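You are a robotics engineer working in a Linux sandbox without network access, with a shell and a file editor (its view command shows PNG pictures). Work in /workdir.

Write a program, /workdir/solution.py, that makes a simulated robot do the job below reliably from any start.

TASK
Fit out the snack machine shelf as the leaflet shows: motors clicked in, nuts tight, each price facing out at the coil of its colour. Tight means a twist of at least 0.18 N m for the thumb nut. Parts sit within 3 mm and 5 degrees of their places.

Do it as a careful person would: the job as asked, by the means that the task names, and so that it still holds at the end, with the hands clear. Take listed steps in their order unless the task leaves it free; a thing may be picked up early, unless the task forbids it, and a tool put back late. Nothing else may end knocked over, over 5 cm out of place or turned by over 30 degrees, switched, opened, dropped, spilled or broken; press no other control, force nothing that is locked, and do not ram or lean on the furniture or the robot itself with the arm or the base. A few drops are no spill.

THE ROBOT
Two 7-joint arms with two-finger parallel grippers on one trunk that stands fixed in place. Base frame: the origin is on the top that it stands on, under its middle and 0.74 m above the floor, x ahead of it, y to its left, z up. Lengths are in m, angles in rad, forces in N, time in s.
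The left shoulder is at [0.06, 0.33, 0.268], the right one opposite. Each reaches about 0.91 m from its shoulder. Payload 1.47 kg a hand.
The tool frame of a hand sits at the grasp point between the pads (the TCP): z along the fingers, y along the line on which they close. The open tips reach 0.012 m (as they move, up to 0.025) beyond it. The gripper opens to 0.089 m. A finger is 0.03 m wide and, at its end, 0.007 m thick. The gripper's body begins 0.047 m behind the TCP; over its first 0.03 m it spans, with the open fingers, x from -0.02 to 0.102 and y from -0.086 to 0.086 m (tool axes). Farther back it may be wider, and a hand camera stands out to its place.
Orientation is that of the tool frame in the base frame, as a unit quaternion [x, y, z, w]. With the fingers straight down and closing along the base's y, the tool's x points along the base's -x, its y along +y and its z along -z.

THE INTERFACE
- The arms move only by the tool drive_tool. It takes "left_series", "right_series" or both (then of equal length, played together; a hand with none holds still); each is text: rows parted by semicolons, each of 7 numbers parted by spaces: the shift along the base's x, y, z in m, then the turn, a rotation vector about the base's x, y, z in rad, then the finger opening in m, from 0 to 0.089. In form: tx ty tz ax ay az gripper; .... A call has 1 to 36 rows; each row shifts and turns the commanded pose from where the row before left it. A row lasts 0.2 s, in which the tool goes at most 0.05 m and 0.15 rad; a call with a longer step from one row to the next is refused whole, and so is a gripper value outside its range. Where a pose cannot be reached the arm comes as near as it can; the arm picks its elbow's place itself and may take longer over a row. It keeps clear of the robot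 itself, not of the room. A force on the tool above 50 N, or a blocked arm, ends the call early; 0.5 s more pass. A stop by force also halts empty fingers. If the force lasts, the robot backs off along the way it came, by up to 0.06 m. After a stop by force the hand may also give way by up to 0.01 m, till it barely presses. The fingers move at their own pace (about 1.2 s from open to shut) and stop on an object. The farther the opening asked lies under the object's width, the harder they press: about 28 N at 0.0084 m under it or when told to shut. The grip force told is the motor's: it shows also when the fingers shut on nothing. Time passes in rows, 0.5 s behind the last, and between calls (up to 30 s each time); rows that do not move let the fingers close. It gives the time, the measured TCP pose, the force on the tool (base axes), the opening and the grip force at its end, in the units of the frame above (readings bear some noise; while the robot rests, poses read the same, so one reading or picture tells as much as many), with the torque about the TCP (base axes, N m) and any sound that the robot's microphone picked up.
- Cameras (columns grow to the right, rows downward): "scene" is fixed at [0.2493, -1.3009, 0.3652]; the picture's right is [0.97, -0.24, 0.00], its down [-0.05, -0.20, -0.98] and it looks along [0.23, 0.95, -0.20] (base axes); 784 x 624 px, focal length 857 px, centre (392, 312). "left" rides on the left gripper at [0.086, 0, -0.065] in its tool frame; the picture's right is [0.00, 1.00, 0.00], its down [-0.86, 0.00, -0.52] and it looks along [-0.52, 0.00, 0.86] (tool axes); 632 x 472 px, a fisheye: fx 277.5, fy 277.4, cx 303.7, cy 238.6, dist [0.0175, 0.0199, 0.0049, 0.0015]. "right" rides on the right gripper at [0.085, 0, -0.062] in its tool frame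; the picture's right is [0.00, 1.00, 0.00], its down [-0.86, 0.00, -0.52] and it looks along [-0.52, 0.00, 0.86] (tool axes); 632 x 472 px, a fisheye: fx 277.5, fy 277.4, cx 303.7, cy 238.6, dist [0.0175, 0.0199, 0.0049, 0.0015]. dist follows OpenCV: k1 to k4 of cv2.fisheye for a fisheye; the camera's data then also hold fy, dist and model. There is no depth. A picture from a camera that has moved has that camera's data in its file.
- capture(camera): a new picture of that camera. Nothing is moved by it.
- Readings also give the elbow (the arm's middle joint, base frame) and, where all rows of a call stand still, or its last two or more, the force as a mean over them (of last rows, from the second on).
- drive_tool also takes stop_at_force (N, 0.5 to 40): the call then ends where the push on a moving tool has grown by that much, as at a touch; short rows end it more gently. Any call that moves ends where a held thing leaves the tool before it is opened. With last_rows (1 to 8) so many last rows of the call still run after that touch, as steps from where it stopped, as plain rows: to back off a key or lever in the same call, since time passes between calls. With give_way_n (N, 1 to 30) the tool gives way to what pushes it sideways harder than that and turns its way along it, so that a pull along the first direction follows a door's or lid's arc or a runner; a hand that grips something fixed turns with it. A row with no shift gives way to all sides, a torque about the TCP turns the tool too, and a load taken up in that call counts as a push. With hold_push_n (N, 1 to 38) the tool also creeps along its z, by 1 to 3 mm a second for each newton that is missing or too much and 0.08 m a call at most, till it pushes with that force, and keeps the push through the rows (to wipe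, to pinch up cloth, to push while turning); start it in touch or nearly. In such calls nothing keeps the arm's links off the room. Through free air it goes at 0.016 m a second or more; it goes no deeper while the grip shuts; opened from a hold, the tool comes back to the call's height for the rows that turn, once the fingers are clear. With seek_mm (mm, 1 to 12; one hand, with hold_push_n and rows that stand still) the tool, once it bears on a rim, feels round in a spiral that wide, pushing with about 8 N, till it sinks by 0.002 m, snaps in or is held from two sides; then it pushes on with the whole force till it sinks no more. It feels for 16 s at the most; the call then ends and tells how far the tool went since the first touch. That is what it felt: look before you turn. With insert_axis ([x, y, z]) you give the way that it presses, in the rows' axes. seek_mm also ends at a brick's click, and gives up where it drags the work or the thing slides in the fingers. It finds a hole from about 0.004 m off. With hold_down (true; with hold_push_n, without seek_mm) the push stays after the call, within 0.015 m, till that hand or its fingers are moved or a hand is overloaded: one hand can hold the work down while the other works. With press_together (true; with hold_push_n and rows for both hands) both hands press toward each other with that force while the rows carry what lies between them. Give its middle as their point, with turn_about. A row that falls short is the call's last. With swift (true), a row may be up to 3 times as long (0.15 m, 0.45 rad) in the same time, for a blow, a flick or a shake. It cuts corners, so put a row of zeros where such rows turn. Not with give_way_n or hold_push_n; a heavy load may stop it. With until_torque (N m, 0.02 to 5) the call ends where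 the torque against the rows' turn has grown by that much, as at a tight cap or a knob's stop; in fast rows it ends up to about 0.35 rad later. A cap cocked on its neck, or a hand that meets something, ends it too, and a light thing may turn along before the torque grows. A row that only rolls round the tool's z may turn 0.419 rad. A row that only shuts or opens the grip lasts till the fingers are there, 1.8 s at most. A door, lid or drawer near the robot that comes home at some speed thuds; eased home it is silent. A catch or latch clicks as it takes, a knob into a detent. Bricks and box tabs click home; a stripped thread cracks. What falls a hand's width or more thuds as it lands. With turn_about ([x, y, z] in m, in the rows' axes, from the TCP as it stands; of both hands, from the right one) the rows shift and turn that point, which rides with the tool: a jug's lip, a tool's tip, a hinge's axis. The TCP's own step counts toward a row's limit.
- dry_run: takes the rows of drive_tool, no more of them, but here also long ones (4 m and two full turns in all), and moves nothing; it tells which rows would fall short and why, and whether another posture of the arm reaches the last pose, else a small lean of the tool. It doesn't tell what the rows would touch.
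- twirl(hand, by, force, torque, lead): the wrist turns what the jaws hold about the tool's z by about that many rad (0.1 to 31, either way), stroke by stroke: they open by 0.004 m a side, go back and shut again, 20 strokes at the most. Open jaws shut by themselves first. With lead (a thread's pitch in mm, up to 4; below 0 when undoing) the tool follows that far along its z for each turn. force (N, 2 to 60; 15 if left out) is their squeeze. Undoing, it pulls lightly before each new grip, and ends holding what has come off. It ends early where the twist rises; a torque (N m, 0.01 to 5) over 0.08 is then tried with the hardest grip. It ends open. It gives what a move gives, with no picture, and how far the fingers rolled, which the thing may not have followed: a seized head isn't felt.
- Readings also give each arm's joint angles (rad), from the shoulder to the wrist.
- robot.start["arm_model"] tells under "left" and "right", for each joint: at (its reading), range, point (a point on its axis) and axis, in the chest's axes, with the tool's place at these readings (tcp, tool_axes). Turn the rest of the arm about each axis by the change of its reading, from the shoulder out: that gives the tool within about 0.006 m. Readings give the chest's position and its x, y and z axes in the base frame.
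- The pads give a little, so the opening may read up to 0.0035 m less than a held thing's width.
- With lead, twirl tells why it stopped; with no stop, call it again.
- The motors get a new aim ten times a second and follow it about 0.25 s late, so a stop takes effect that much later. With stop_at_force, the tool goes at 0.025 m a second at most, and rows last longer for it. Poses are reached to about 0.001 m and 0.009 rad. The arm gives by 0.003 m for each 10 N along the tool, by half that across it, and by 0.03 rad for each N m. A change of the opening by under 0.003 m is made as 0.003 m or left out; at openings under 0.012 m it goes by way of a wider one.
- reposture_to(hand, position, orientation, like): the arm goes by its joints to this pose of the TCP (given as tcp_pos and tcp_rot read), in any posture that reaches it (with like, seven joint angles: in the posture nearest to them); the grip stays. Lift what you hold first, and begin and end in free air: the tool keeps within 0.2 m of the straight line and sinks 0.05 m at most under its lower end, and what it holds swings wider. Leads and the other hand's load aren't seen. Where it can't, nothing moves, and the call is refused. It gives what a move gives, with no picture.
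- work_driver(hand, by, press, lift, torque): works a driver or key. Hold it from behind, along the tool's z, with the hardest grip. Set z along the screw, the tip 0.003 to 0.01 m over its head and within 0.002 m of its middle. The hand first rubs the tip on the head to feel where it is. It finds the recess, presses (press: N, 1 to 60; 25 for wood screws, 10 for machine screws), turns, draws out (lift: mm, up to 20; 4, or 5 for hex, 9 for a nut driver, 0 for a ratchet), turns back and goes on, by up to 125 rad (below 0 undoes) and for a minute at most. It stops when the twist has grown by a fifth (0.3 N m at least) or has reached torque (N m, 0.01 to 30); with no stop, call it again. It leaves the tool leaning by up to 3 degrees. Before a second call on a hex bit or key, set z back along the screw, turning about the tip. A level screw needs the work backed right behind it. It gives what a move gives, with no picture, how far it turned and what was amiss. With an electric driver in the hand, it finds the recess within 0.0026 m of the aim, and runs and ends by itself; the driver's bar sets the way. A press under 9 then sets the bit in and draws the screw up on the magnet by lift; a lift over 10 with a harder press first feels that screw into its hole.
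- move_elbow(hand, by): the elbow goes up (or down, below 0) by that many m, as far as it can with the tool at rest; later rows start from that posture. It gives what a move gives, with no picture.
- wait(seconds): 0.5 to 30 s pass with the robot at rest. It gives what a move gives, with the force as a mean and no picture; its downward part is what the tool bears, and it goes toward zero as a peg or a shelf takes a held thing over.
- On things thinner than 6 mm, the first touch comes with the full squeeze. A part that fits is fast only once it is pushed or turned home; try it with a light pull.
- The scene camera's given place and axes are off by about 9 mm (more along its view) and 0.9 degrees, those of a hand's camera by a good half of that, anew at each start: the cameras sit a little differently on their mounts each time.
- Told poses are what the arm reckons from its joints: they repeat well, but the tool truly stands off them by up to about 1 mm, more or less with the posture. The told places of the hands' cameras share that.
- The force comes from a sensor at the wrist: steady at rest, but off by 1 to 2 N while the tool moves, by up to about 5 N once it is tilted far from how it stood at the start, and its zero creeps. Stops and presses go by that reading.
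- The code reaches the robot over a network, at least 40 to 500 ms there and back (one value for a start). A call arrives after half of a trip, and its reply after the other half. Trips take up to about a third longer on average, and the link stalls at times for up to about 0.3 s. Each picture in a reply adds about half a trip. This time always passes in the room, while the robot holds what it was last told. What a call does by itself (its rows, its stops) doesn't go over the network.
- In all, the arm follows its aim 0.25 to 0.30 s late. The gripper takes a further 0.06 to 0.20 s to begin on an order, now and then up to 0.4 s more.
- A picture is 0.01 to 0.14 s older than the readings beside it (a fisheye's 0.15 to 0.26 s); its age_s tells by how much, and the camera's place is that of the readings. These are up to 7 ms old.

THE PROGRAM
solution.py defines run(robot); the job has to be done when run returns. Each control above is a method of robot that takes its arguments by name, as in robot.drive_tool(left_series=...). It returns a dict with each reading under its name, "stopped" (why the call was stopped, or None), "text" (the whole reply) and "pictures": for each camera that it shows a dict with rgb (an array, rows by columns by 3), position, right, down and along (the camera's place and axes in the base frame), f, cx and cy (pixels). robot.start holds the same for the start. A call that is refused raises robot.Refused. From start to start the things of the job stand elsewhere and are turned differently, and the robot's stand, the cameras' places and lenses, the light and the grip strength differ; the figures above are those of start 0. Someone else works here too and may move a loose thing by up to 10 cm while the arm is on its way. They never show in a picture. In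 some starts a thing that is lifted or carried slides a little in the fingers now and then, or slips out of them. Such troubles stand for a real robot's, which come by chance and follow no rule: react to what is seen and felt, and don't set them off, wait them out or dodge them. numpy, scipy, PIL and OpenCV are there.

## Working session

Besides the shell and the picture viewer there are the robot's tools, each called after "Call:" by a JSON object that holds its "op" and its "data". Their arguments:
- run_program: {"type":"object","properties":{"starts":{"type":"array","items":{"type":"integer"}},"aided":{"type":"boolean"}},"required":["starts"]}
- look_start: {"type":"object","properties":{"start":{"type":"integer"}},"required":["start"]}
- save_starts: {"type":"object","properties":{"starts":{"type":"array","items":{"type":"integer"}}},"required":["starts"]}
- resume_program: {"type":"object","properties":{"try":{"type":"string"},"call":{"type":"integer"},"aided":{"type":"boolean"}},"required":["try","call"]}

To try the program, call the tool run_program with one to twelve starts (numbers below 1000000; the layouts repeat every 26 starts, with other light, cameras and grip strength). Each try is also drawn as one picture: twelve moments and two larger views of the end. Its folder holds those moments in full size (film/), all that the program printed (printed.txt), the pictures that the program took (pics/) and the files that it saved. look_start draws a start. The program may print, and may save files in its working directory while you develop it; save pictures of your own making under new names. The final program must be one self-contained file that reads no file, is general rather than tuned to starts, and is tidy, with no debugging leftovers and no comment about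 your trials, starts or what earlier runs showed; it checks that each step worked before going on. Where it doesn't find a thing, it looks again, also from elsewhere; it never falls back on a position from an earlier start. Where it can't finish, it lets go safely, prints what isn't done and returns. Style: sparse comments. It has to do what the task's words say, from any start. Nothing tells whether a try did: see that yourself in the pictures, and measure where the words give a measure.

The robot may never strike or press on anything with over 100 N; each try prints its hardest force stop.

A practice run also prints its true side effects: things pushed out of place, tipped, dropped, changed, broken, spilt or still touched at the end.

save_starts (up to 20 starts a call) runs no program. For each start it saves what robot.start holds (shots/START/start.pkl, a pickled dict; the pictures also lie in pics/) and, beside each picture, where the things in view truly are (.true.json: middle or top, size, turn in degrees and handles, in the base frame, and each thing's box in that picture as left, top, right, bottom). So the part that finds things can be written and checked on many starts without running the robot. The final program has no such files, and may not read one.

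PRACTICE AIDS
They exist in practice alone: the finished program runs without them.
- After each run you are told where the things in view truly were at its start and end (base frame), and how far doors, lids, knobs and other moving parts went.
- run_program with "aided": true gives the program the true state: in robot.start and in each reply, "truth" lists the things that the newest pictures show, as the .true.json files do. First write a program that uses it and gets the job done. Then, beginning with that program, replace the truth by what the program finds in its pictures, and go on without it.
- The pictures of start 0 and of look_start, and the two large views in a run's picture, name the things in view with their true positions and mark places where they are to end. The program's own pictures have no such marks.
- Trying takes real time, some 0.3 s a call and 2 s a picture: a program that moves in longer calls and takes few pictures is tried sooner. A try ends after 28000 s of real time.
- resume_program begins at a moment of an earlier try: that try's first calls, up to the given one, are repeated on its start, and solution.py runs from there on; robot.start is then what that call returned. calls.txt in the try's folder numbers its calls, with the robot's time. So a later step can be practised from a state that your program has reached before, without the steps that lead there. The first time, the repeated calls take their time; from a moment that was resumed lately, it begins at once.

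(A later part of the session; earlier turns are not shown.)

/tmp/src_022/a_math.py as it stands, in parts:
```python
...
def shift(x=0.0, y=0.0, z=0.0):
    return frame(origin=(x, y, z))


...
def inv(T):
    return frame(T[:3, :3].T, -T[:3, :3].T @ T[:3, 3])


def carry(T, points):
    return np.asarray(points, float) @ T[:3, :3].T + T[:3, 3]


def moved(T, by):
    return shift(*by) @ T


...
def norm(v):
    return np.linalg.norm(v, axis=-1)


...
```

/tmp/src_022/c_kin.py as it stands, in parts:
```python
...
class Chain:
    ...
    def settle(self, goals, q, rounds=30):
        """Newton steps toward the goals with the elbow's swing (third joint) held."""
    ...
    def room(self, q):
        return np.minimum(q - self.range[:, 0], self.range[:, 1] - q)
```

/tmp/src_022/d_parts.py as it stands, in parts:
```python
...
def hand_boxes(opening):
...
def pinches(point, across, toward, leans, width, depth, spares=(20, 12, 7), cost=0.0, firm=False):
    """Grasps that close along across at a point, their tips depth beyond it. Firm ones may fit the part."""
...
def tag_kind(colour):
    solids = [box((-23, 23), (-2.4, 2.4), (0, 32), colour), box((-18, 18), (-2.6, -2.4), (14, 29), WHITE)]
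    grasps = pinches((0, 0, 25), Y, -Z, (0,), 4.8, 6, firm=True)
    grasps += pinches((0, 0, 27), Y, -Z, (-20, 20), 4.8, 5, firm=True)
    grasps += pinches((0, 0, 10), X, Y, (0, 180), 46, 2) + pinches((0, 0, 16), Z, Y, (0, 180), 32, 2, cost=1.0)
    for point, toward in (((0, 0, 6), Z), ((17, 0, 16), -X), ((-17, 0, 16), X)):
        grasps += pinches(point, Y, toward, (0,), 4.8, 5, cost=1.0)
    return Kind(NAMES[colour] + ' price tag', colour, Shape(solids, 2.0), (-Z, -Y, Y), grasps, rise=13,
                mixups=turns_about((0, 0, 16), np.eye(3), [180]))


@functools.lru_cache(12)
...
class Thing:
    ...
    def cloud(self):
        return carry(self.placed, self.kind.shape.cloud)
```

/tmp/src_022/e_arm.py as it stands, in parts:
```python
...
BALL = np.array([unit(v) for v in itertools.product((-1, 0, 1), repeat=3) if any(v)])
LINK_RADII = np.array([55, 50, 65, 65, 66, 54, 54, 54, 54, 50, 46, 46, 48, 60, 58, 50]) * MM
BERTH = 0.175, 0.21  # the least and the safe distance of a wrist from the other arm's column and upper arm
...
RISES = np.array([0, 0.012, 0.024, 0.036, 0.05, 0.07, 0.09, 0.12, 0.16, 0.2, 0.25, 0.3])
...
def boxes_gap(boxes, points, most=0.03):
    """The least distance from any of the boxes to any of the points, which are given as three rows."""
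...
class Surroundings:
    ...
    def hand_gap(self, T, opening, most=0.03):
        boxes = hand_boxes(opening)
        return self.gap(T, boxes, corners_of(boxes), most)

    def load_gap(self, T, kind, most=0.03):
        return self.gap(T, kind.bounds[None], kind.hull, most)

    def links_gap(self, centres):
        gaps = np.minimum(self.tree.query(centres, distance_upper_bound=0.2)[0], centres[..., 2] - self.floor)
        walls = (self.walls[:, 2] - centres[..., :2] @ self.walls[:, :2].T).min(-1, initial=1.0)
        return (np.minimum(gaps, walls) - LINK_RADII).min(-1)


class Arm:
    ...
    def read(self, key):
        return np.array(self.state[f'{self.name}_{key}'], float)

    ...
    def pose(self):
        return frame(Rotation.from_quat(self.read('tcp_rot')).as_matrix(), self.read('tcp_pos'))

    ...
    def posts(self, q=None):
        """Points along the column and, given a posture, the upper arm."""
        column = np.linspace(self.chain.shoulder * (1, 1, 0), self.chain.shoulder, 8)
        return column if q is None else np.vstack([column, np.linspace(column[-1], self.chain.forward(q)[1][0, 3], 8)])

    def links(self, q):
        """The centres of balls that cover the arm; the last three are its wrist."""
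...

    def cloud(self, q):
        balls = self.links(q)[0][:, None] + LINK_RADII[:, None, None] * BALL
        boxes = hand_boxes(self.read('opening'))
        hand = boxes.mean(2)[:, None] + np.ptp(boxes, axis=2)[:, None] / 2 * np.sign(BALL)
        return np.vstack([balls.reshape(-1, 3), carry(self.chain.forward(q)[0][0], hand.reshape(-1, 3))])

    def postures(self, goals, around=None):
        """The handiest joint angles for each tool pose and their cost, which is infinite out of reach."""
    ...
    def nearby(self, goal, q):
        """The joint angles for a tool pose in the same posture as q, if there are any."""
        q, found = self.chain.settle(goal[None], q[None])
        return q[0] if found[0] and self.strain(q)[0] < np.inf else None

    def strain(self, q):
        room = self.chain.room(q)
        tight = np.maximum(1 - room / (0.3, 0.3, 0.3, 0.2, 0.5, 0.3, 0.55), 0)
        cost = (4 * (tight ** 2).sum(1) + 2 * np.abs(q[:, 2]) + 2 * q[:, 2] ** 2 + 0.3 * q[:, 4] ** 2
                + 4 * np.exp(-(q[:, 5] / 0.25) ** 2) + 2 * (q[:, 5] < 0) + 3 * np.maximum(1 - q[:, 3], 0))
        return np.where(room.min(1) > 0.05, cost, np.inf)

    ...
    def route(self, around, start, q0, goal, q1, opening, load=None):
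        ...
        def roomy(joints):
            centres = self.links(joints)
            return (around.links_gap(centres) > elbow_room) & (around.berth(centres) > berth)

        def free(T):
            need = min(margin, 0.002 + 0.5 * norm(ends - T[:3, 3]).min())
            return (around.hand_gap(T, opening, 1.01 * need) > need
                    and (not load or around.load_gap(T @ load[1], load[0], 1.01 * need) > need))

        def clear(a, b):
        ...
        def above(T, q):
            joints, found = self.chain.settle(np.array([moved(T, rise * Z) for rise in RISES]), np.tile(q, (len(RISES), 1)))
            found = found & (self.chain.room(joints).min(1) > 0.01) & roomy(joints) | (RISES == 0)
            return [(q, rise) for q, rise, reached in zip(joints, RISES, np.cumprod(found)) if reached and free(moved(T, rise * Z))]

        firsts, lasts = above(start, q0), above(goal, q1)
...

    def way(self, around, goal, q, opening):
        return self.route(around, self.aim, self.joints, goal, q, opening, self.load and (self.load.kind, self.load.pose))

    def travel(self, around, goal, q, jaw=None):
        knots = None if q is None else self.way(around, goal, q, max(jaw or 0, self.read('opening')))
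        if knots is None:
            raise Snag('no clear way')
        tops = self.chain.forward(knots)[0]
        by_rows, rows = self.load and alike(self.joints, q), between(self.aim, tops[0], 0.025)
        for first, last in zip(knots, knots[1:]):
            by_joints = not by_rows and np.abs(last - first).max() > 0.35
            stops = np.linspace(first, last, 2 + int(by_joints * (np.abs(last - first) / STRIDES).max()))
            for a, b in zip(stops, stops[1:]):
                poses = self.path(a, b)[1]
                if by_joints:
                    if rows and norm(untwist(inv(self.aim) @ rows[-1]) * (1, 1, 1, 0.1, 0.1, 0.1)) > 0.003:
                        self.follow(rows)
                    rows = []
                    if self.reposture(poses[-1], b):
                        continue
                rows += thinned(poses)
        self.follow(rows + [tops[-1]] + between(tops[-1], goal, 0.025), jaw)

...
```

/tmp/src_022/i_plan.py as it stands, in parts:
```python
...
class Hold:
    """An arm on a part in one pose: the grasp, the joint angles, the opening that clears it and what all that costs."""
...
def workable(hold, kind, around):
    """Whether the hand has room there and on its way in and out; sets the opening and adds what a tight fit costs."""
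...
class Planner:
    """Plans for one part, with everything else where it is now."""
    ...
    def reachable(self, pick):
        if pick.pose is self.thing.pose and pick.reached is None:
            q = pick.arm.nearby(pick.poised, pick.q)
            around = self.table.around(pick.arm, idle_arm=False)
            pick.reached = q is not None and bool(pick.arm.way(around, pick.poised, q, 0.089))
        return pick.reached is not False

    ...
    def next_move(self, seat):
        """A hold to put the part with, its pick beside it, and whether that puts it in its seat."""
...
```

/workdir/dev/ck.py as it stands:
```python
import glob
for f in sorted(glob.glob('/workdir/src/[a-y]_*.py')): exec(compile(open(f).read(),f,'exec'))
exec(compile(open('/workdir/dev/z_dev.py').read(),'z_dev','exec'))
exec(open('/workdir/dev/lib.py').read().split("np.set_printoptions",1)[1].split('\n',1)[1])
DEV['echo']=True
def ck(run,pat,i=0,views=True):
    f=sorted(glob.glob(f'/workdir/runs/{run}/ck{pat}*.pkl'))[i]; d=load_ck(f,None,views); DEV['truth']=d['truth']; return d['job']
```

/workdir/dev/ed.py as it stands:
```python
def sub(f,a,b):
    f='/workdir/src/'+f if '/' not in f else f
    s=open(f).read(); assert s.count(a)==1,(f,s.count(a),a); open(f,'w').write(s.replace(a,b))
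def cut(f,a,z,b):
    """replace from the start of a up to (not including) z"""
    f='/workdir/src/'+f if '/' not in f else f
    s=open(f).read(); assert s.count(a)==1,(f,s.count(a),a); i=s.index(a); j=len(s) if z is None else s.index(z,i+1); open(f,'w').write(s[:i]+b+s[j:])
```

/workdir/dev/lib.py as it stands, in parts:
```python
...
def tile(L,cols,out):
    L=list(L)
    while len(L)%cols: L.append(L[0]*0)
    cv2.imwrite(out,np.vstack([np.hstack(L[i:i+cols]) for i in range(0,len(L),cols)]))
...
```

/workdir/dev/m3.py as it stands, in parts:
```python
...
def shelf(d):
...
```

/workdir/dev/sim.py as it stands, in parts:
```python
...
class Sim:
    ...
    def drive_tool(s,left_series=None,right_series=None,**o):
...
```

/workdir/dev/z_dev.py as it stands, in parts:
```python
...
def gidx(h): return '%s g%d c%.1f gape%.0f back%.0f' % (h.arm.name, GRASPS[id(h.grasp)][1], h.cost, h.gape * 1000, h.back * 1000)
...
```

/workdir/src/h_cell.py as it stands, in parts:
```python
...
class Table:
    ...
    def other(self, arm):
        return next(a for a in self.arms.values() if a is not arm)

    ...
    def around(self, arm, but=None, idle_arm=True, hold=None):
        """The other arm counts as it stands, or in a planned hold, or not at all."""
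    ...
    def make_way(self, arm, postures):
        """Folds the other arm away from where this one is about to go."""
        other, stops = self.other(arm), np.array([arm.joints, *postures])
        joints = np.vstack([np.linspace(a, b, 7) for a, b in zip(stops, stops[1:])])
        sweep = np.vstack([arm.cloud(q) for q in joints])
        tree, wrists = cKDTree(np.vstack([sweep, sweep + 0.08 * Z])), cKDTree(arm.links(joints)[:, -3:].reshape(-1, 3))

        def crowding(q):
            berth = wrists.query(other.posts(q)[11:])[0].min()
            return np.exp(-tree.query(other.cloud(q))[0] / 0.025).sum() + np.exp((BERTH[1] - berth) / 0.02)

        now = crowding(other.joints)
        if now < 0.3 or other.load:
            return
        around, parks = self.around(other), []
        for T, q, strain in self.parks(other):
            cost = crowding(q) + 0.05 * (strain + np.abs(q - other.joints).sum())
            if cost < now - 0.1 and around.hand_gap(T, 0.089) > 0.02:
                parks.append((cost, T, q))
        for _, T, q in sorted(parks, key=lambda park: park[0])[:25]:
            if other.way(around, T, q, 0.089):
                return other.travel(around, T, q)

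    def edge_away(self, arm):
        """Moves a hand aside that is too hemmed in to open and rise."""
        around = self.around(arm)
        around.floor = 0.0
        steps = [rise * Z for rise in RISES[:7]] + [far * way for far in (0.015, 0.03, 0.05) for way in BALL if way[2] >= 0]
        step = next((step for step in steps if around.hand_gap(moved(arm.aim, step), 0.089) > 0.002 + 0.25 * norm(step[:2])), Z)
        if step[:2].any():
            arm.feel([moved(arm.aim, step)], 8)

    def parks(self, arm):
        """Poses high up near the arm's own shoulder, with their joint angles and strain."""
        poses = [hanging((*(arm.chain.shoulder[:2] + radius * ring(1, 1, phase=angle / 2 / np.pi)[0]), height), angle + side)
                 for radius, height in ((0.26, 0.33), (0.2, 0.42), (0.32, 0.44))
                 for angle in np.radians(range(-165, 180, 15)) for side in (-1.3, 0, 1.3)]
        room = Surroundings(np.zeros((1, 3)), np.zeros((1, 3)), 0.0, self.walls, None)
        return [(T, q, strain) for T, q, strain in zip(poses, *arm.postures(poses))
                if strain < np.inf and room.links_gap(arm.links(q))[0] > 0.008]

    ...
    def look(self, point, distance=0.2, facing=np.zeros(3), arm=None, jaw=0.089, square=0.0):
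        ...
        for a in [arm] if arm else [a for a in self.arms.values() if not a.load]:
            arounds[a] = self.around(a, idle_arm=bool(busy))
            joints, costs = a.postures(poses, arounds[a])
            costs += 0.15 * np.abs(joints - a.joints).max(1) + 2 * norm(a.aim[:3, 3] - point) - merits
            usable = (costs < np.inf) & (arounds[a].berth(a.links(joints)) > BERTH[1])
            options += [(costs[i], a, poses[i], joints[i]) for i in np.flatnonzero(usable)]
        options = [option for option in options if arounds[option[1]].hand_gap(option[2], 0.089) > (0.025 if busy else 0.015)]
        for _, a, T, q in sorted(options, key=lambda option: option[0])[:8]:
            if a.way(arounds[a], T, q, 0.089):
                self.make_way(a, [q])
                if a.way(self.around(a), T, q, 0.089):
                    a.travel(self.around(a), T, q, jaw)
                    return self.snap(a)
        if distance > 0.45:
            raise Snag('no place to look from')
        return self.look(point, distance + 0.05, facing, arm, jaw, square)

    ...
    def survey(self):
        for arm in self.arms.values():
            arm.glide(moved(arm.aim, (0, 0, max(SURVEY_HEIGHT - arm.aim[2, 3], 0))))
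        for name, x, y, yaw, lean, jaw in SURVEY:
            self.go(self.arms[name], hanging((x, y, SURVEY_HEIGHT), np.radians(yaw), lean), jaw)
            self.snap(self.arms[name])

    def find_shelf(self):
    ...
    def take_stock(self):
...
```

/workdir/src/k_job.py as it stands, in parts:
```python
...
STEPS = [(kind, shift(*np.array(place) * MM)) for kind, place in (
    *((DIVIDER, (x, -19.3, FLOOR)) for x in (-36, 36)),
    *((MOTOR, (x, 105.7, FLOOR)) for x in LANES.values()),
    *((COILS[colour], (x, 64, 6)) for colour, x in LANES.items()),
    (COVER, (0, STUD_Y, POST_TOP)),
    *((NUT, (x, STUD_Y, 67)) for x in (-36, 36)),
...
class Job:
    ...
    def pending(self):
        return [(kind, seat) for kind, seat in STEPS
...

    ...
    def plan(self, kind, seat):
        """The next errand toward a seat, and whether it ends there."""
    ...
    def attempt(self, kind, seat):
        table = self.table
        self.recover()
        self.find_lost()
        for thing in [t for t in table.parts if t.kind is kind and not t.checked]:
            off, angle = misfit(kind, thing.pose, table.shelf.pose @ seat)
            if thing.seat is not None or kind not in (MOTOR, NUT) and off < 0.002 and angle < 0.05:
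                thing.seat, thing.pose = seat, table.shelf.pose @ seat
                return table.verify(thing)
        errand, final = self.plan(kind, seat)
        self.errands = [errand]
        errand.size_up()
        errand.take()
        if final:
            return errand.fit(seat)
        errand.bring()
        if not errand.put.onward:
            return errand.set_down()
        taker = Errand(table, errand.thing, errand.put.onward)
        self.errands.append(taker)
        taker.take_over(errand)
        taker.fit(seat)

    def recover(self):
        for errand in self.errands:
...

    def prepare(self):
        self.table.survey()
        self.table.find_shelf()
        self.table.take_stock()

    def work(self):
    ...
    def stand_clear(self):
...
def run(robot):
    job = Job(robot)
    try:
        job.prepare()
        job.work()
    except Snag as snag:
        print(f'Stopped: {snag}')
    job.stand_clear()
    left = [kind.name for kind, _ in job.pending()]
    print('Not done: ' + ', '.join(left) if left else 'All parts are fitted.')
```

```bash
cd /workdir && awk '$1>=81 && $1<=92' runs/023_start42/log.txt | grep -v "snap \(left\|right\)" | cut -c1-150 | tail -12; grep -E "^ *(273|282|283)\b" runs/023_start39/calls.txt | cut -c1-400; ls runs/023_start42/ck*try* runs/023_start39/ck02[67]*; cat > dev/t23.py <<'EOF'
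exec(open('/workdir/dev/ck.py').read())
job=ck('023_start42','0081_try',views=False); tb=job.table
print(tb.walls, tb.sides)
err,final=job.plan(*STEPS[0])
arm=err.arm; other=tb.other(arm); stops=np.array([arm.joints,err.pick.q,err.put.q])
joints = np.vstack([np.linspace(a, b, 7) for a, b in zip(stops, stops[1:])])
sweep = np.vstack([arm.cloud(q) for q in joints])
tree, wrists = cKDTree(np.vstack([sweep, sweep + 0.08 * Z])), cKDTree(arm.links(joints)[:, -3:].reshape(-1, 3))
def crowding(q):
    berth = wrists.query(other.posts(q)[11:])[0].min()
    return np.exp(-tree.query(other.cloud(q))[0] / 0.025).sum() , np.exp((BERTH[1] - berth) / 0.02)
print('now',crowding(other.joints), other.joints, other.chain.range.T)
ar=tb.around(other)
rows=[(sum(crowding(q))+0.05*(s+np.abs(q-other.joints).sum()),crowding(q),s,T[:3,3],q,ar.hand_gap(T,0.089)) for T,q,s in tb.parks(other)]
for r in sorted(rows,key=lambda r:r[0])[:14]: print(np.round(r[0],2),np.round(r[1],2),round(r[2],1),r[3],r[4],round(r[5],3))
EOF
OMP_NUM_THREADS=1 python3 dev/t23.py
```

```text
81 t160 c62 ATTEMPT 0 divider
81 t160 c63 PLAN divider final pick left g14 c4.1 gape24 back85 put left g14 c6.0 gape24 back85 lift52 
82 t160 c64   . drive r 7r  [480.4, -502.5, 270.5] F [0.0, -0.1, -0.2] op 88.7   
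83 t179 c64   . repos r 1r  [336.9, -490.2, 440.1] F [0.2, 0.2, -0.2] op 88.7   
84 t180 c64   . drive r 2r  [337.3, -490.2, 439.9] F [0.3, 0.1, -0.2] op 88.7   
85 t182 c64   . repos l 1r  [271.2, -65.7, 201.6] F [0.9, 0.3, 0.4] op 14.5   
86 t185 c64   . repos l 1r  [167.9, 81.7, 182.7] F [0.7, 0.3, 0.1] op 14.5   
87 t187 c64   . repos l 1r  [69.4, 138.7, 147.7] F [0.7, 0.2, 0.2] op 14.5   
88 t189 c64   . drive l 2r  [69.3, 138.7, 147.6] F [0.7, 0.1, 0.2] op 50.5   
90 t192 c64 refit True divider [-0.0, -0.0, -0.2] [-0.3  0.2  0. ] ERR [0.0, 0.0, 0.0] yaw0 tilt 0/0
91 t192 c64   . drive l 1r  [69.3, 138.7, 147.5] F [0.6, 0.0, 0.3] op 24.4   
92 t194 c64   . drive l 16r {'stop_at_force': 5} [80.1, 149.8, 89.3] F [0.7, 0.1, 0.5] op 24.4   
273 518.1 s drive_tool
282 537.2 s drive_tool
283 541.1 s drive_tool
runs/023_start39/ck0272_snap.pkl
runs/023_start39/ck0273_try02.pkl
runs/023_start39/ck0274_try02.pkl
runs/023_start39/ck0275_try02.pkl
runs/023_start39/ck0276_try02.pkl
runs/023_start42/ck0081_try00.pkl
runs/023_start42/ck0099_try00.pkl
runs/023_start42/ck0126_try00.pkl
runs/023_start42/ck0185_try01.pkl
runs/023_start42/ck0223_try01.pkl
runs/023_start42/ck0263_try02.pkl
runs/023_start42/ck0277_try02.pkl
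[[ 0.71  0.71  0.61]
 [-0.71  0.71  0.41]
 [ 0.71 -0.71  1.22]] [[ 0.71  0.71  0.58]
 [-0.71  0.71  0.29]
 [-0.71 -0.71  0.26]
 [ 0.71 -0.71  1.1 ]]
PLAN divider final pick left g14 c4.1 gape24 back85 put left g14 c6.0 gape24 back85 lift52 
now (np.float64(0.8488902940963694), np.float64(0.773197297322077)) [-0.36  0.09 -0.14  2.35  0.57  0.69  1.41] [[-3.05 -2.02 -3.05 -0.05 -3.05 -1.66 -3.05]
 [ 3.05  2.06  3.05  3.16  3.05  3.11  3.05]]
1.17 [0.62 0.4 ] 0.0 [ 0.34 -0.49  0.44] [-0.52 -0.45  0.    1.86  0.    1.73  1.3 ] 0.03
1.28 [0.92 0.2 ] 0.0 [ 0.23 -0.43  0.42] [-0.52 -0.85  0.    2.15 -0.    1.84  1.3 ] 0.03
1.29 [0.93 0.22] 0.0 [ 0.29 -0.46  0.33] [-0.52 -0.75  0.    2.38 -0.    1.52  1.3 ] 0.03
1.29 [0.56 0.44] 0.0 [-0.17 -0.1   0.44] [ 2.36 -0.45  0.    1.86  0.    1.73  1.3 ] 0.003
1.35 [0.64 0.28] 0.0 [-0.08 -0.19  0.42] [ 2.36 -0.85  0.    2.15 -0.    1.84 -1.3 ] 0.03
1.35 [0.5  0.44] 0.0 [-0.17 -0.1   0.44] [ 2.36 -0.45  0.    1.86  0.    1.73 -1.3 ] 0.03
1.4 [0.78 0.4 ] 0.0 [ 0.34 -0.49  0.44] [-0.52 -0.45  0.    1.86  0.    1.73 -0.  ] 0.03
1.41 [0.72 0.4 ] 0.0 [ 0.34 -0.49  0.44] [-0.52 -0.45  0.    1.86  0.    1.73 -1.3 ] 0.03
1.42 [0.63 0.44] 0.0 [-0.17 -0.1   0.44] [ 2.36 -0.45  0.    1.86  0.    1.73 -0.  ] 0.026
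1.46 [0.76 0.56] 0.0 [ 0.24 -0.51  0.33] [-0.79 -0.75  0.    2.38 -0.    1.52  1.3 ] 0.03
1.49 [0.91 0.28] 0.0 [-0.08 -0.19  0.42] [ 2.36 -0.85  0.    2.15 -0.    1.84  1.3 ] 0.03
1.49 [0.8 0.3] 0.0 [-0.12 -0.15  0.33] [ 2.36 -0.75  0.    2.38 -0.    1.52 -1.3 ] 0.03
1.51 [0.75 0.59] 0.0 [ 0.2  -0.47  0.42] [-0.79 -0.85  0.    2.15 -0.    1.84  1.3 ] 0.03
1.52 [0.73 0.63] 0.0 [ 0.29 -0.56  0.44] [-0.79 -0.45  0.    1.86  0.    1.73  1.3 ] 0.03
```

```bash
cd /workdir && cat > solution.py <<'EOF'
def run(robot):
    s = robot.start
    print(s['right_joint angles'], s['right_elbow'], s['left_joint angles'], s['left_elbow'])
    rows = '; '.join(['0 0 0.02 0 0 0 0.089'] * 10)
    print(robot.dry_run(right_series=rows)['text'][:600])
    r = robot.drive_tool(right_series=rows)
    print(r['stopped'], r['right_tcp_pos'], r['right_joint angles'], r['text'].split('chest axes')[-1][60:500], r['text'][:200])
EOF
```

```text
(no output)
```

Call:
{"op": "resume_program", "data": {"try": "023_start39", "call": 272}}

```text
start 39: the program ran to its end; ended at 514 s after 2 calls; force stops 0; side effects: vend price1 is still touched; picture: runs/024_start39/film.png
truly, at the start (base frame, m): snack machine shelf middle [0.323, -0.088, 0.039], turned -44.0 degrees; lane divider middle [-0.089, 0.177, 0.036], turned -11.0 degrees; red snack coil middle [0.151, 0.087, 0.028], turned -45.0 degrees; red price tag middle [0.542, -0.291, 0.021], turned -62.0 degrees; yellow snack coil middle [0.107, 0.165, 0.028], turned -51.0 degrees; yellow price tag middle [0.445, -0.343, 0.021], turned -62.0 degrees; green snack coil middle [0.189, 0.01, 0.028], turned -47.0 degrees; green price tag middle [0.494, -0.317, 0.021], turned -62.0 degrees; motor cover middle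 [0.693, -0.219, 0.011], turned 78.0 degrees; coil motor middle [0.317, -0.392, 0.02], turned -135.0 degrees; coil motor middle [0.364, -0.283, 0.02], turned -129.0 degrees; coil motor middle [0.505, -0.143, 0.02], turned 145.0 degrees; thumb nut middle [0.313, -0.484, 0.008], turned 36.0 degrees; thumb nut middle [0.602, -0.431, 0.008], turned 136.0 degrees; leaflet middle [0.518, 0.128, 0.133], turned -50.0 degrees; price tag holder middle [0.494, -0.317, 0.008], turned -62.0 degrees
truly, at the end (base frame, m): snack machine shelf middle [0.323, -0.088, 0.039], turned -44.0 degrees; lane divider middle [-0.089, 0.177, 0.036], turned -11.0 degrees; lane divider middle [0.285, -0.076, 0.034], turned -44.0 degrees; red snack coil middle [0.151, 0.087, 0.028], turned -45.0 degrees; red price tag middle [0.189, -0.124, 0.026], turned -44.0 degrees; yellow snack coil middle [0.107, 0.165, 0.028], turned -51.0 degrees; yellow price tag middle [0.24, -0.174, 0.056], turned -44.0 degrees; green snack coil middle [0.189, 0.01, 0.028], turned -47.0 degrees; green price tag middle [0.494, -0.317, 0.021], turned -62.0 degrees; motor cover middle [0.693, -0.219, 0.011], turned 78.0 degrees; coil motor middle [0.317, -0.392, 0.02], turned -135.0 degrees; coil motor middle [0.364, -0.283, 0.02], turned -129.0 degrees; coil motor middle [0.505, -0.143, 0.02], turned 145.0 degrees; thumb nut middle [0.313, -0.484, 0.008], turned 36.0 degrees; thumb nut middle [0.602, -0.431, 0.008], turned 136.0 degrees; price tag holder middle [0.494, -0.317, 0.008], turned -62.0 degrees
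[0.532, 0.136, 0.019, 2.042, 0.094, 1.606, 0.129] [0.1391, -0.283, 0.5509] [1.012, 0.407, 0.232, 1.958, -0.129, 0.791, 0.546] [0.1359, 0.186, 0.5166]
right hand would fall short: row 6, 7, 8, 9, 10 (row 6: the arm would meet the other arm; short by 0.004 m and 0.0 rad; another posture of the arm reaches the last pose)
None [0.3302, -0.1368, 0.2939] [0.52, 0.049, 0.026, 1.806, 0.098, 1.925, 0.155]  time: 514.1
left_tcp_pos: [0.24, -0.1737, 0.0844]
left_tcp_rot: [0.927, -0.375, 0.001, 0.0]
left_wrist_force: [-0.3, 1.0, -0.2]
left_moment: [-0.15, -0.06, 0.0]
left_opening: 0.0049
left_grip_force: 2
```

```bash
cd /workdir && cat > dev/t23.py <<'EOF'
exec(open('/workdir/dev/ck.py').read())
def rep(run,pat,name,dz):
    job=ck(run,pat,views=False); tb=job.table
    a=tb.arms[name]; o=tb.other(a); ar=tb.around(a)
    oc=o.links(o.joints)[0]
    for z in dz:
        T=moved(a.pose,z*Z); q=a.nearby(T,a.joints)
        if q is None: print(z,None); continue
        c=a.links(q)[0]; d=norm(c[:,None]-oc[None])-LINK_RADII[:,None]-LINK_RADII[None]; i,j=np.unravel_index(d.argmin(),d.shape)
        hb=hand_boxes(0.089); P=carry(inv(T),oc); hd=np.array([[boxes_gap(b[None],p[:,None].astype(np.float32),0.3)-r for b in hb] for p,r in zip(P,LINK_RADII)]); k,l=np.unravel_index(hd.argmin(),hd.shape)
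        print('%.3f z%.3f handgap %.3f links %.3f | balls %.3f (%d,%d) | hand-ball %.3f (ball %d, box %d) berth %.3f'%(z,T[2,3],ar.hand_gap(T,0.089,0.1),ar.links_gap(a.links(q))[0],d.min(),i,j,hd.min(),k,l,ar.berth(a.links(q))[0]))
rep('023_start39','0272_snap','right',[0,0.05,0.1,0.116,0.16,0.2])
rep('023_start39','0276_try','right',[0])
job=ck('023_start39','0283_try',views=False); rep('023_start39','0283_try','right',[0,0.03])
EOF
OMP_NUM_THREADS=1 python3 dev/t23.py
```

```text
0.000 z0.177 handgap 0.027 links 0.092 | balls 0.089 (10,14) | hand-ball 0.046 (ball 14, box 13) berth 0.419
0.050 z0.227 handgap 0.031 links 0.094 | balls 0.092 (15,14) | hand-ball 0.039 (ball 14, box 13) berth 0.412
0.100 z0.277 handgap 0.032 links 0.111 | balls 0.106 (15,13) | hand-ball 0.029 (ball 13, box 5) berth 0.410
0.116 z0.293 handgap 0.031 links 0.117 | balls 0.112 (15,13) | hand-ball 0.021 (ball 13, box 5) berth 0.410
0.160 z0.338 handgap 0.015 links 0.117 | balls 0.121 (2,14) | hand-ball 0.013 (ball 13, box 5) berth 0.402
0.200 z0.378 handgap 0.031 links 0.117 | balls 0.119 (2,14) | hand-ball 0.026 (ball 13, box 6) berth 0.394
0.000 z0.293 handgap 0.032 links 0.117 | balls 0.112 (15,13) | hand-ball 0.022 (ball 13, box 5) berth 0.411
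0.000 z0.372 handgap 0.029 links 0.103 | balls 0.107 (2,14) | hand-ball 0.026 (ball 13, box 5) berth 0.434
0.030 z0.402 handgap 0.030 links 0.103 | balls 0.104 (2,14) | hand-ball 0.027 (ball 13, box 6) berth 0.429
```

```bash
cd /workdir && cat > /tmp/e.py <<'EOF'
exec(open('/workdir/dev/ed.py').read())
sub('e_arm.py','''    def cloud(self, q):
        balls = self.links(q)[0][:, None] + LINK_RADII[:, None, None] * BALL
''','''    def cloud(self, q):
        """Points on the hand and on the space round the links that the robot keeps the other arm out of."""
        balls = self.links(q)[0][:, None] + (LINK_RADII[:, None, None] + 0.02) * BALL
''')
sub('e_arm.py','''        def free(T):
            need = min(margin, 0.002 + 0.5 * norm(ends - T[:3, 3]).min())
            return (around.hand_gap(T, opening, 1.01 * need) > need
                    and (not load or around.load_gap(T @ load[1], load[0], 1.01 * need) > need))
''','''        def free(T, most=np.inf):
            need = min(most, margin, 0.002 + 0.5 * norm(ends - T[:3, 3]).min())
            return (around.hand_gap(T, opening, 1.01 * need) > need
                    and (not load or around.load_gap(T @ load[1], load[0], 1.01 * need) > need))
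''')
sub('e_arm.py','''            joints, found = self.chain.settle(np.array([moved(T, rise * Z) for rise in RISES]), np.tile(q, (len(RISES), 1)))
            found = found & (self.chain.room(joints).min(1) > 0.01) & roomy(joints) | (RISES == 0)
            return [(q, rise) for q, rise, reached in zip(joints, RISES, np.cumprod(found)) if reached and free(moved(T, rise * Z))]
''','''            poses, stops = np.array([moved(T, rise * Z) for rise in RISES]), []
            joints, found = self.chain.settle(poses, np.tile(q, (len(RISES), 1)))
            found = found & (self.chain.room(joints).min(1) > 0.01) & roomy(joints) | (RISES == 0)
            for T, q, rise, reached in zip(poses, joints, RISES, found):
                if reached and free(T):
                    stops.append((q, rise))
                elif not reached or stops and rise > 0.05 and not free(T, 0.003):
                    break
            return stops
''')
sub('h_cell.py','''        steps = [rise * Z for rise in RISES[:7]] + [far * way for far in (0.015, 0.03, 0.05) for way in BALL if way[2] >= 0]
''','''        steps = [rise * Z for rise in RISES[:5]] + [
            far * way for far in (0.015, 0.03, 0.05) for way in BALL if way[2] >= 0 or arm.aim[2, 3] > 0.2]
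''')
sub('h_cell.py','''        """Poses high up near the arm's own shoulder, with their joint angles and strain."""''','''        """Poses high up near the arm's own shoulder but not between the arms, with their joint angles and strain."""''')
sub('h_cell.py','''                 for radius, height in ((0.26, 0.33), (0.2, 0.42), (0.32, 0.44))
                 for angle in np.radians(range(-165, 180, 15)) for side in (-1.3, 0, 1.3)]''','''                 for radius, height in ((0.26, 0.33), (0.2, 0.42), (0.32, 0.44), (0.42, 0.36))
                 for angle in np.radians(range(-30, 165, 15)) * np.sign(arm.chain.shoulder[1]) for side in (-1.3, 0, 1.3)]''')
EOF
python3 /tmp/e.py; cat > dev/t24.py <<'EOF'
exec(open('/workdir/dev/ck.py').read())
run,pat,name=sys.argv[1:4]
job=ck(run,pat,views=False); tb=job.table
th=[t for t in tb.parts if t.kind.name==name and t.seat is None][0]; th.lost=False
if len(sys.argv)>4:
    for t in tb.parts:
        if t.kind.name in sys.argv[4:]: t.lost=False; t.pose=shift(3,0,0)
pl=Planner(tb,th); print(th.middle, th.pose[:3,:3].round(2))
for arm,around in pl.arounds.items():
    for i,g in enumerate(th.kind.grasps):
        T=th.pose@g.pose
        if T[2,2]>-0.35: continue
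        q,c=arm.postures([T]); q2,c2=arm.postures([T],around)
        print(arm.name,i,'cost %.1f %.1f'%(c[0],c2[0]),q[0].round(2),'links %.3f berth %.3f'%(around.links_gap(arm.links(q))[0],around.berth(arm.links(q))[0]),'gap',[round(around.hand_gap(T,w),4) for w in (g.width,*g.gapes)], workable(Hold(arm,g,th.pose,q[0],0),th.kind,around))
t=time.time()
seat=[s for k,s in STEPS if k is th.kind][0]
put,final=pl.next_move(tb.shelf.pose@seat); print(time.time()-t, put and (gidx(put.pick),gidx(put),put.onward and gidx(put.onward),put.topples,final))
EOF
export OMP_NUM_THREADS=1; python3 dev/t24.py 023_start28 0217_try "yellow price tag"; python3 dev/t24.py 023_start35 0261_try "yellow price tag" motor
```

```text
[ 0.22 -0.34  0.  ] [[ 0.24 -0.    0.97]
 [ 0.97  0.   -0.24]
 [ 0.    1.    0.  ]]
left 8 cost 0.0 3.4 [ 1.35  1.01  0.    1.11 -0.    1.03 -2.03] links -0.007 berth 0.151 gap [0.0, 0.0, 0.0, 0.0] False
left 9 cost 0.0 3.4 [ 1.35  1.01  0.    1.11 -0.    1.03  1.11] links -0.007 berth 0.151 gap [np.float64(0.0006), np.float64(0.0043), np.float64(0.0026), np.float64(0.0016)] False
left 12 cost 0.4 5.2 [ 1.34  1.02  0.    1.08 -0.    1.04  2.67] links -0.004 berth 0.156 gap [np.float64(0.0006), np.float64(0.0028), np.float64(0.0017), np.float64(0.0012)] False
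left 13 cost 0.0 3.2 [ 1.34  1.02  0.    1.08 -0.    1.04 -0.47] links -0.004 berth 0.156 gap [np.float64(0.0006), np.float64(0.0028), np.float64(0.0017), np.float64(0.0012)] False
right 8 cost inf inf [0. 0. 0. 0. 0. 0. 0.] links 0.213 berth 0.917 gap [0.0, 0.0, 0.0, 0.0] False
right 9 cost inf inf [0. 0. 0. 0. 0. 0. 0.] links 0.213 berth 0.917 gap [np.float64(0.0006), np.float64(0.0043), np.float64(0.0026), np.float64(0.0016)] False
right 12 cost inf inf [0. 0. 0. 0. 0. 0. 0.] links 0.213 berth 0.917 gap [np.float64(0.0006), np.float64(0.0028), np.float64(0.0017), np.float64(0.0012)] False
right 13 cost inf inf [0. 0. 0. 0. 0. 0. 0.] links 0.213 berth 0.917 gap [np.float64(0.0006), np.float64(0.0028), np.float64(0.0017), np.float64(0.0012)] False
0.75411057472229 None
[ 0.23 -0.56  0.01] [[-0.05 -0.01  1.  ]
 [-0.99 -0.16 -0.06]
 [ 0.16 -0.99 -0.01]]
left 6 cost inf inf [0. 0. 0. 0. 0. 0. 0.] links 0.077 berth 0.917 gap [np.float64(-0.0), np.float64(0.002), np.float64(0.0009), np.float64(0.0004)] False
left 7 cost inf inf [0. 0. 0. 0. 0. 0. 0.] links 0.077 berth 0.917 gap [np.float64(-0.0), np.float64(0.002), np.float64(0.0009), np.float64(0.0004)] False
left 10 cost inf inf [0. 0. 0. 0. 0. 0. 0.] links 0.077 berth 0.917 gap [0.0, 0.0, 0.0, 0.0] False
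left 11 cost inf inf [0. 0. 0. 0. 0. 0. 0.] links 0.077 berth 0.917 gap [0.0, 0.0, 0.0, 0.0] False
right 6 cost 2.1 2.1 [-0.96 -0.19  0.    3.01 -0.48  0.23 -0.44] links 0.110 berth 0.813 gap [np.float64(-0.0), np.float64(0.002), np.float64(0.0009), np.float64(0.0004)] False
right 7 cost 2.6 2.6 [-0.96 -0.19  0.    3.01 -0.48  0.23  2.7 ] links 0.110 berth 0.813 gap [np.float64(-0.0), np.float64(0.002), np.float64(0.0009), np.float64(0.0004)] False
right 10 cost 1.8 1.9 [-0.94 -0.19  0.    2.99 -0.47  0.24 -2.  ] links 0.110 berth 0.815 gap [0.0, 0.0, 0.0, 0.0] False
right 11 cost 1.8 1.9 [-0.94 -0.19  0.    2.99 -0.47  0.24  1.14] links 0.110 berth 0.815 gap [0.0, 0.0, 0.0, 0.0] False
0.9109718799591064 None
```

```bash
cd /workdir && cat > /tmp/e.py <<'EOF'
exec(open('/workdir/dev/ed.py').read())
sub('d_parts.py','''        grasps += pinches(point, Y, toward, (0,), 4.8, 5, cost=1.0)
''','''        grasps += pinches(point, Y, toward, (0,), 4.8, 5, cost=1.0)
    for point, across, width in (((0, 0, 10), X, 46), ((0, 0, 16), Z, 32)):
        grasps += pinches(point, across, Y, (0, 180), width, 0.7, cost=3.0)
        grasps += pinches(point, across, Y, (-14, 14, 166, 194), width, -1.3, cost=4.0)
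''')
EOF
python3 /tmp/e.py; export OMP_NUM_THREADS=1; python3 dev/t24.py 023_start28 0217_try "yellow price tag" | tail -1; python3 dev/t24.py 023_start35 0261_try "yellow price tag" motor | tail -1;  python3 dev/t24.py 023_start35 0261_try "yellow price tag" | tail -1; awk '$1>=169 && $1<=203' runs/023_start35/log.txt | grep -v "snap \(left\|right\)" | cut -c1-150
```

```text
43.53963899612427 None
2.022409439086914 ('right g21 c6.7 gape66 back85', 'right g21 c8.0 gape66 back85', 'left g1 c1.8 gape25 back85', False, False)
1.2101235389709473 None
169 t348 c89 search red price tag m914 l633 e0.69 c0.80 x564 TILTED ERR [0.0, 0.0, -0.0] yaw-1 tilt 94/90
169 t348 c89 stands rack ERR [-1.0, 0.0, -0.0] yaw-0 tilt 0/0 holder ERR [-0.0, 0.0, -1.0] yaw-0 tilt 0/0
169 t348 c92 PLAN red price tag rest pick right g7 c1.0 gape66 back85 put right g7 c5.1 gape66 back85 lift24 ONWARD left g1 c0.8 gape25 back85 [430.0,
170 t348 c92   . repos r 1r  [311.7, -509.4, 136.9] F [-0.3, -0.1, 0.0] op 88.3   
171 t355 c92   . repos r 1r  [316.4, -505.6, 142.6] F [-0.1, -0.3, 0.0] op 88.3   
172 t357 c92   . repos r 1r  [321.7, -500.5, 147.6] F [0.0, -0.2, 0.0] op 88.3   
173 t360 c92   . drive r 2r  [321.7, -500.6, 147.6] F [0.0, -0.1, -0.1] op 66.3   
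175 t362 c92 refit True red price tag [-0.1, -0.1, 0.3] [-0.3  0.3 -0. ] ERR [0.0, 1.0, -0.0] yaw-0 tilt 93/90
176 t362 c92   . drive r 1r  [321.7, -500.6, 147.6] F [-0.2, 0.0, -0.1] op 66.3   
177 t364 c92   . drive r 16r {'stop_at_force': 5} [317.7, -498.5, 86.0] F [0.0, 0.0, 0.3] op 66.3   
178 t368 c92   . drive r 12r {'stop_at_force': 5} [316.6, -499.0, 62.7] F [0.1, -0.1, 0.1] op 66.3   
179 t371 c92   . drive r 1r  [316.6, -499.0, 63.0] F [-0.3, 0.0, 0.2] op 46.0   
180 t373 c92   . drive r 3r {'stop_at_force': 14} [316.4, -498.5, 75.0] F [-0.2, -0.2, -0.1] op 46.0   
181 t374 c92   . drive r 21r  [430.0, -99.1, 284.8] F [-0.2, -0.4, -0.1] op 46.0   
183 t380 c93 gauge_load  [0.1 0.1 0. ] [0.0, -0.0, -0.0] ERR [-0.0, -0.0, -0.0] yaw1 tilt 45/42
184 t380 c93   . drive r 2r  [429.7, -99.1, 260.2] F [0.0, -0.2, 0.3] op 46.0   
185 t382 c93   . repos l 1r  [430.1, -0.3, 329.0] F [-0.2, -0.7, 0.5] op 88.3   
186 t384 c93   . drive l 2r  [429.8, -0.6, 328.9] F [-0.3, -0.7, 0.6] op 16.7   
187 t387 c93   . drive l 1r  [429.8, -0.6, 328.9] F [-0.3, -0.7, 0.6] op 16.7   
188 t388 c93   . drive l 16r {'stop_at_force': 5} [430.0, -44.3, 285.4] F [-0.3, -0.6, 0.5] op 16.7   
189 t392 c93   . drive l 13r {'stop_at_force': 5} [429.4, -60.5, 269.3] F [-0.4, -0.4, 0.5] op 16.7   
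190 t395 c93   . drive l 1r  [429.6, -61.0, 269.5] F [-1.9, -0.9, 1.1] op 5.5   
191 t396 c93   . drive r 1r  [430.1, -99.3, 260.1] F [0.0, -0.1, 0.2] op 65.9   
192 t398 c93   . drive r 8r  [430.4, -159.1, 320.7] F [0.1, -0.1, 0.1] op 65.9   
193 t400 c93   . drive r 1r  [430.5, -158.7, 320.7] F [0.0, -0.1, 0.0] op 65.9   
193 t401 c98 SNAG in take_over no clear way
193 t401 c98 ATTEMPT 1 red price tag
195 t408 c99   . drive l 32r  [225.1, -76.2, 76.2] F [-0.5, -0.4, 0.2] op 4.7   
197 t417 c99 gauge_load  [-0. -0. -0.] [0.0, -0.0, -0.0] ERR [0.0, 1.0, 1.0] yaw0 tilt 0/0
198 t417 c99   . drive l 1r  [225.2, -76.2, 76.3] F [-0.5, -0.5, 0.2] op 4.7   
199 t418 c99   . drive l 5r {'stop_at_force': 3} [225.3, -76.0, 59.5] F [-0.1, -0.7, 0.1] op 4.7   
200 t420 c99   . drive l 11r {'stop_at_force': 3} [225.6, -75.8, 44.0] F [0.0, -0.5, 0.5] op 4.7  stopped in row 11 (left hand): the force on the tool
200 t423 c99 lower short 0.9 off [0.1 0.6 0.9]
201 t423 c99   . drive l 1r  [225.5, -75.9, 44.0] F [-0.2, -0.7, 0.2] op 24.9   
202 t424 c99   . drive l 7r  [225.4, -75.0, 129.5] F [0.0, -0.5, 0.3] op 24.9   
203 t427 c99   . drive l 1r  [225.5, -75.0, 129.4] F [0.1, -0.6, 0.0] op 50.0   
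203 t428 c100 PLAN red price tag final pick right g0 c0.3 gape25 back85 put right g0 c1.8 gape25 back85 lift32 
```

```bash
cd /workdir && cat > /tmp/e.py <<'EOF'
exec(open('/workdir/dev/ed.py').read())
sub('e_arm.py','''    def way(self, around, goal, q, opening):
        return''','''    def way(self, around, goal, q, jaw=None):
        opening = max(jaw or 0, self.read('opening'))
        return''')
sub('e_arm.py',"self.way(around, goal, q, max(jaw or 0, self.read('opening')))","self.way(around, goal, q, jaw)")
sub('h_cell.py',"if other.way(around, T, q, 0.089):","if other.way(around, T, q):")
sub('h_cell.py',"if a.way(arounds[a], T, q, 0.089):","if a.way(arounds[a], T, q, jaw):")
sub('h_cell.py',"if a.way(self.around(a), T, q, 0.089):","if a.way(self.around(a), T, q, jaw):")
sub('i_plan.py',"pick.arm.way(around, pick.poised, q, 0.089)","pick.arm.way(around, pick.poised, q, max(pick.gape, 0.05))")
EOF
python3 /tmp/e.py; export OMP_NUM_THREADS=1; python3 dev/t24.py 023_start28 0217_try "yellow price tag" | grep right | cut -c1-200 | sed 's/np.float64//g'
```

```text
right 8 cost inf inf [0. 0. 0. 0. 0. 0. 0.] links 0.213 berth 0.917 gap [0.0, 0.0, 0.0, 0.0] False
right 9 cost inf inf [0. 0. 0. 0. 0. 0. 0.] links 0.213 berth 0.917 gap [(0.0006), (0.0043), (0.0026), (0.0016)] False
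right 12 cost inf inf [0. 0. 0. 0. 0. 0. 0.] links 0.213 berth 0.917 gap [(0.0006), (0.0028), (0.0017), (0.0012)] False
right 13 cost inf inf [0. 0. 0. 0. 0. 0. 0.] links 0.213 berth 0.917 gap [(0.0006), (0.0028), (0.0017), (0.0012)] False
right 22 cost inf inf [0. 0. 0. 0. 0. 0. 0.] links 0.213 berth 0.917 gap [0.0, 0.0, 0.0, 0.0] False
right 23 cost inf inf [0. 0. 0. 0. 0. 0. 0.] links 0.213 berth 0.917 gap [(0.0019), (0.0056), (0.0039), (0.0029)] False
right 28 cost inf inf [0. 0. 0. 0. 0. 0. 0.] links 0.213 berth 0.917 gap [0.0, 0.0, 0.0, 0.0] False
right 29 cost inf inf [0. 0. 0. 0. 0. 0. 0.] links 0.213 berth 0.917 gap [(0.0006), 0.0008, 0.0008, 0.0008] False
right 30 cost 5.3 5.4 [ 0.51 -0.57 -0.85  3.09 -0.58  0.8  -2.62] links 0.088 berth 0.698 gap [(0.0006), (0.0042), (0.0025), (0.0016)] True
right 31 cost 3.8 3.9 [-0.45 -0.48  0.5   3.11  0.41  0.75 -0.13] links 0.088 berth 0.673 gap [0.0, 0.0, 0.0, 0.0] False
right 34 cost inf inf [0. 0. 0. 0. 0. 0. 0.] links 0.213 berth 0.917 gap [(0.0019), (0.0041), (0.003), (0.0025)] False
right 35 cost inf inf [0. 0. 0. 0. 0. 0. 0.] links 0.213 berth 0.917 gap [(0.0019), (0.0041), (0.003), (0.0025)] False
right 40 cost inf inf [0. 0. 0. 0. 0. 0. 0.] links 0.213 berth 0.917 gap [(0.0006), (0.0028), (0.0016), (0.0011)] False
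right 41 cost inf inf [0. 0. 0. 0. 0. 0. 0.] links 0.213 berth 0.917 gap [(0.0006), (0.0028), (0.0016), (0.0011)] False
right 42 cost inf inf [0. 0. 0. 0. 0. 0. 0.] links 0.213 berth 0.917 gap [(0.0006), (0.0028), (0.0016), (0.0011)] False
right 43 cost inf inf [0. 0. 0. 0. 0. 0. 0.] links 0.213 berth 0.917 gap [(0.0006), (0.0028), (0.0016), (0.0011)] False
```

```bash
cd /workdir && cat > /tmp/e.py <<'EOF'
exec(open('/workdir/dev/ed.py').read())
sub('k_job.py','''        self.table.survey()
        self.table.find_shelf()
        self.table.take_stock()
''','''        table = self.table
        for stage in (table.survey, table.find_shelf, table.take_stock):
            things = list(table.things)
            try:
                stage()
            except Snag as snag:
                print(f'Looking round: {snag}')
                table.things = things
                self.recover()
                stage()
''')
sub('k_job.py','''        print(f'Stopped: {snag}')
    job.stand_clear()
    left = [kind.name for kind, _ in job.pending()]
    print('Not done: ' + ', '.join(left) if left else 'All parts are fitted.')
''','''        print(f'Stopped: {snag}')
    finally:
        job.stand_clear()
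    left = [kind.name for kind, _ in job.pending()]
    print('Not done: ' + ', '.join(left) if left else 'All parts are fitted.')
''')
EOF
python3 /tmp/e.py; sed -i "s/^ONLY = .*/ONLY = None/; s/^DROP = .*/DROP = {}/" dev/z_dev.py; dev/mk.sh; rm -rf runs/01* runs/00* 2>/dev/null; df -h . | tail -1
```

```text
/dev/vda        252G  2.5G   79G   4% /
```

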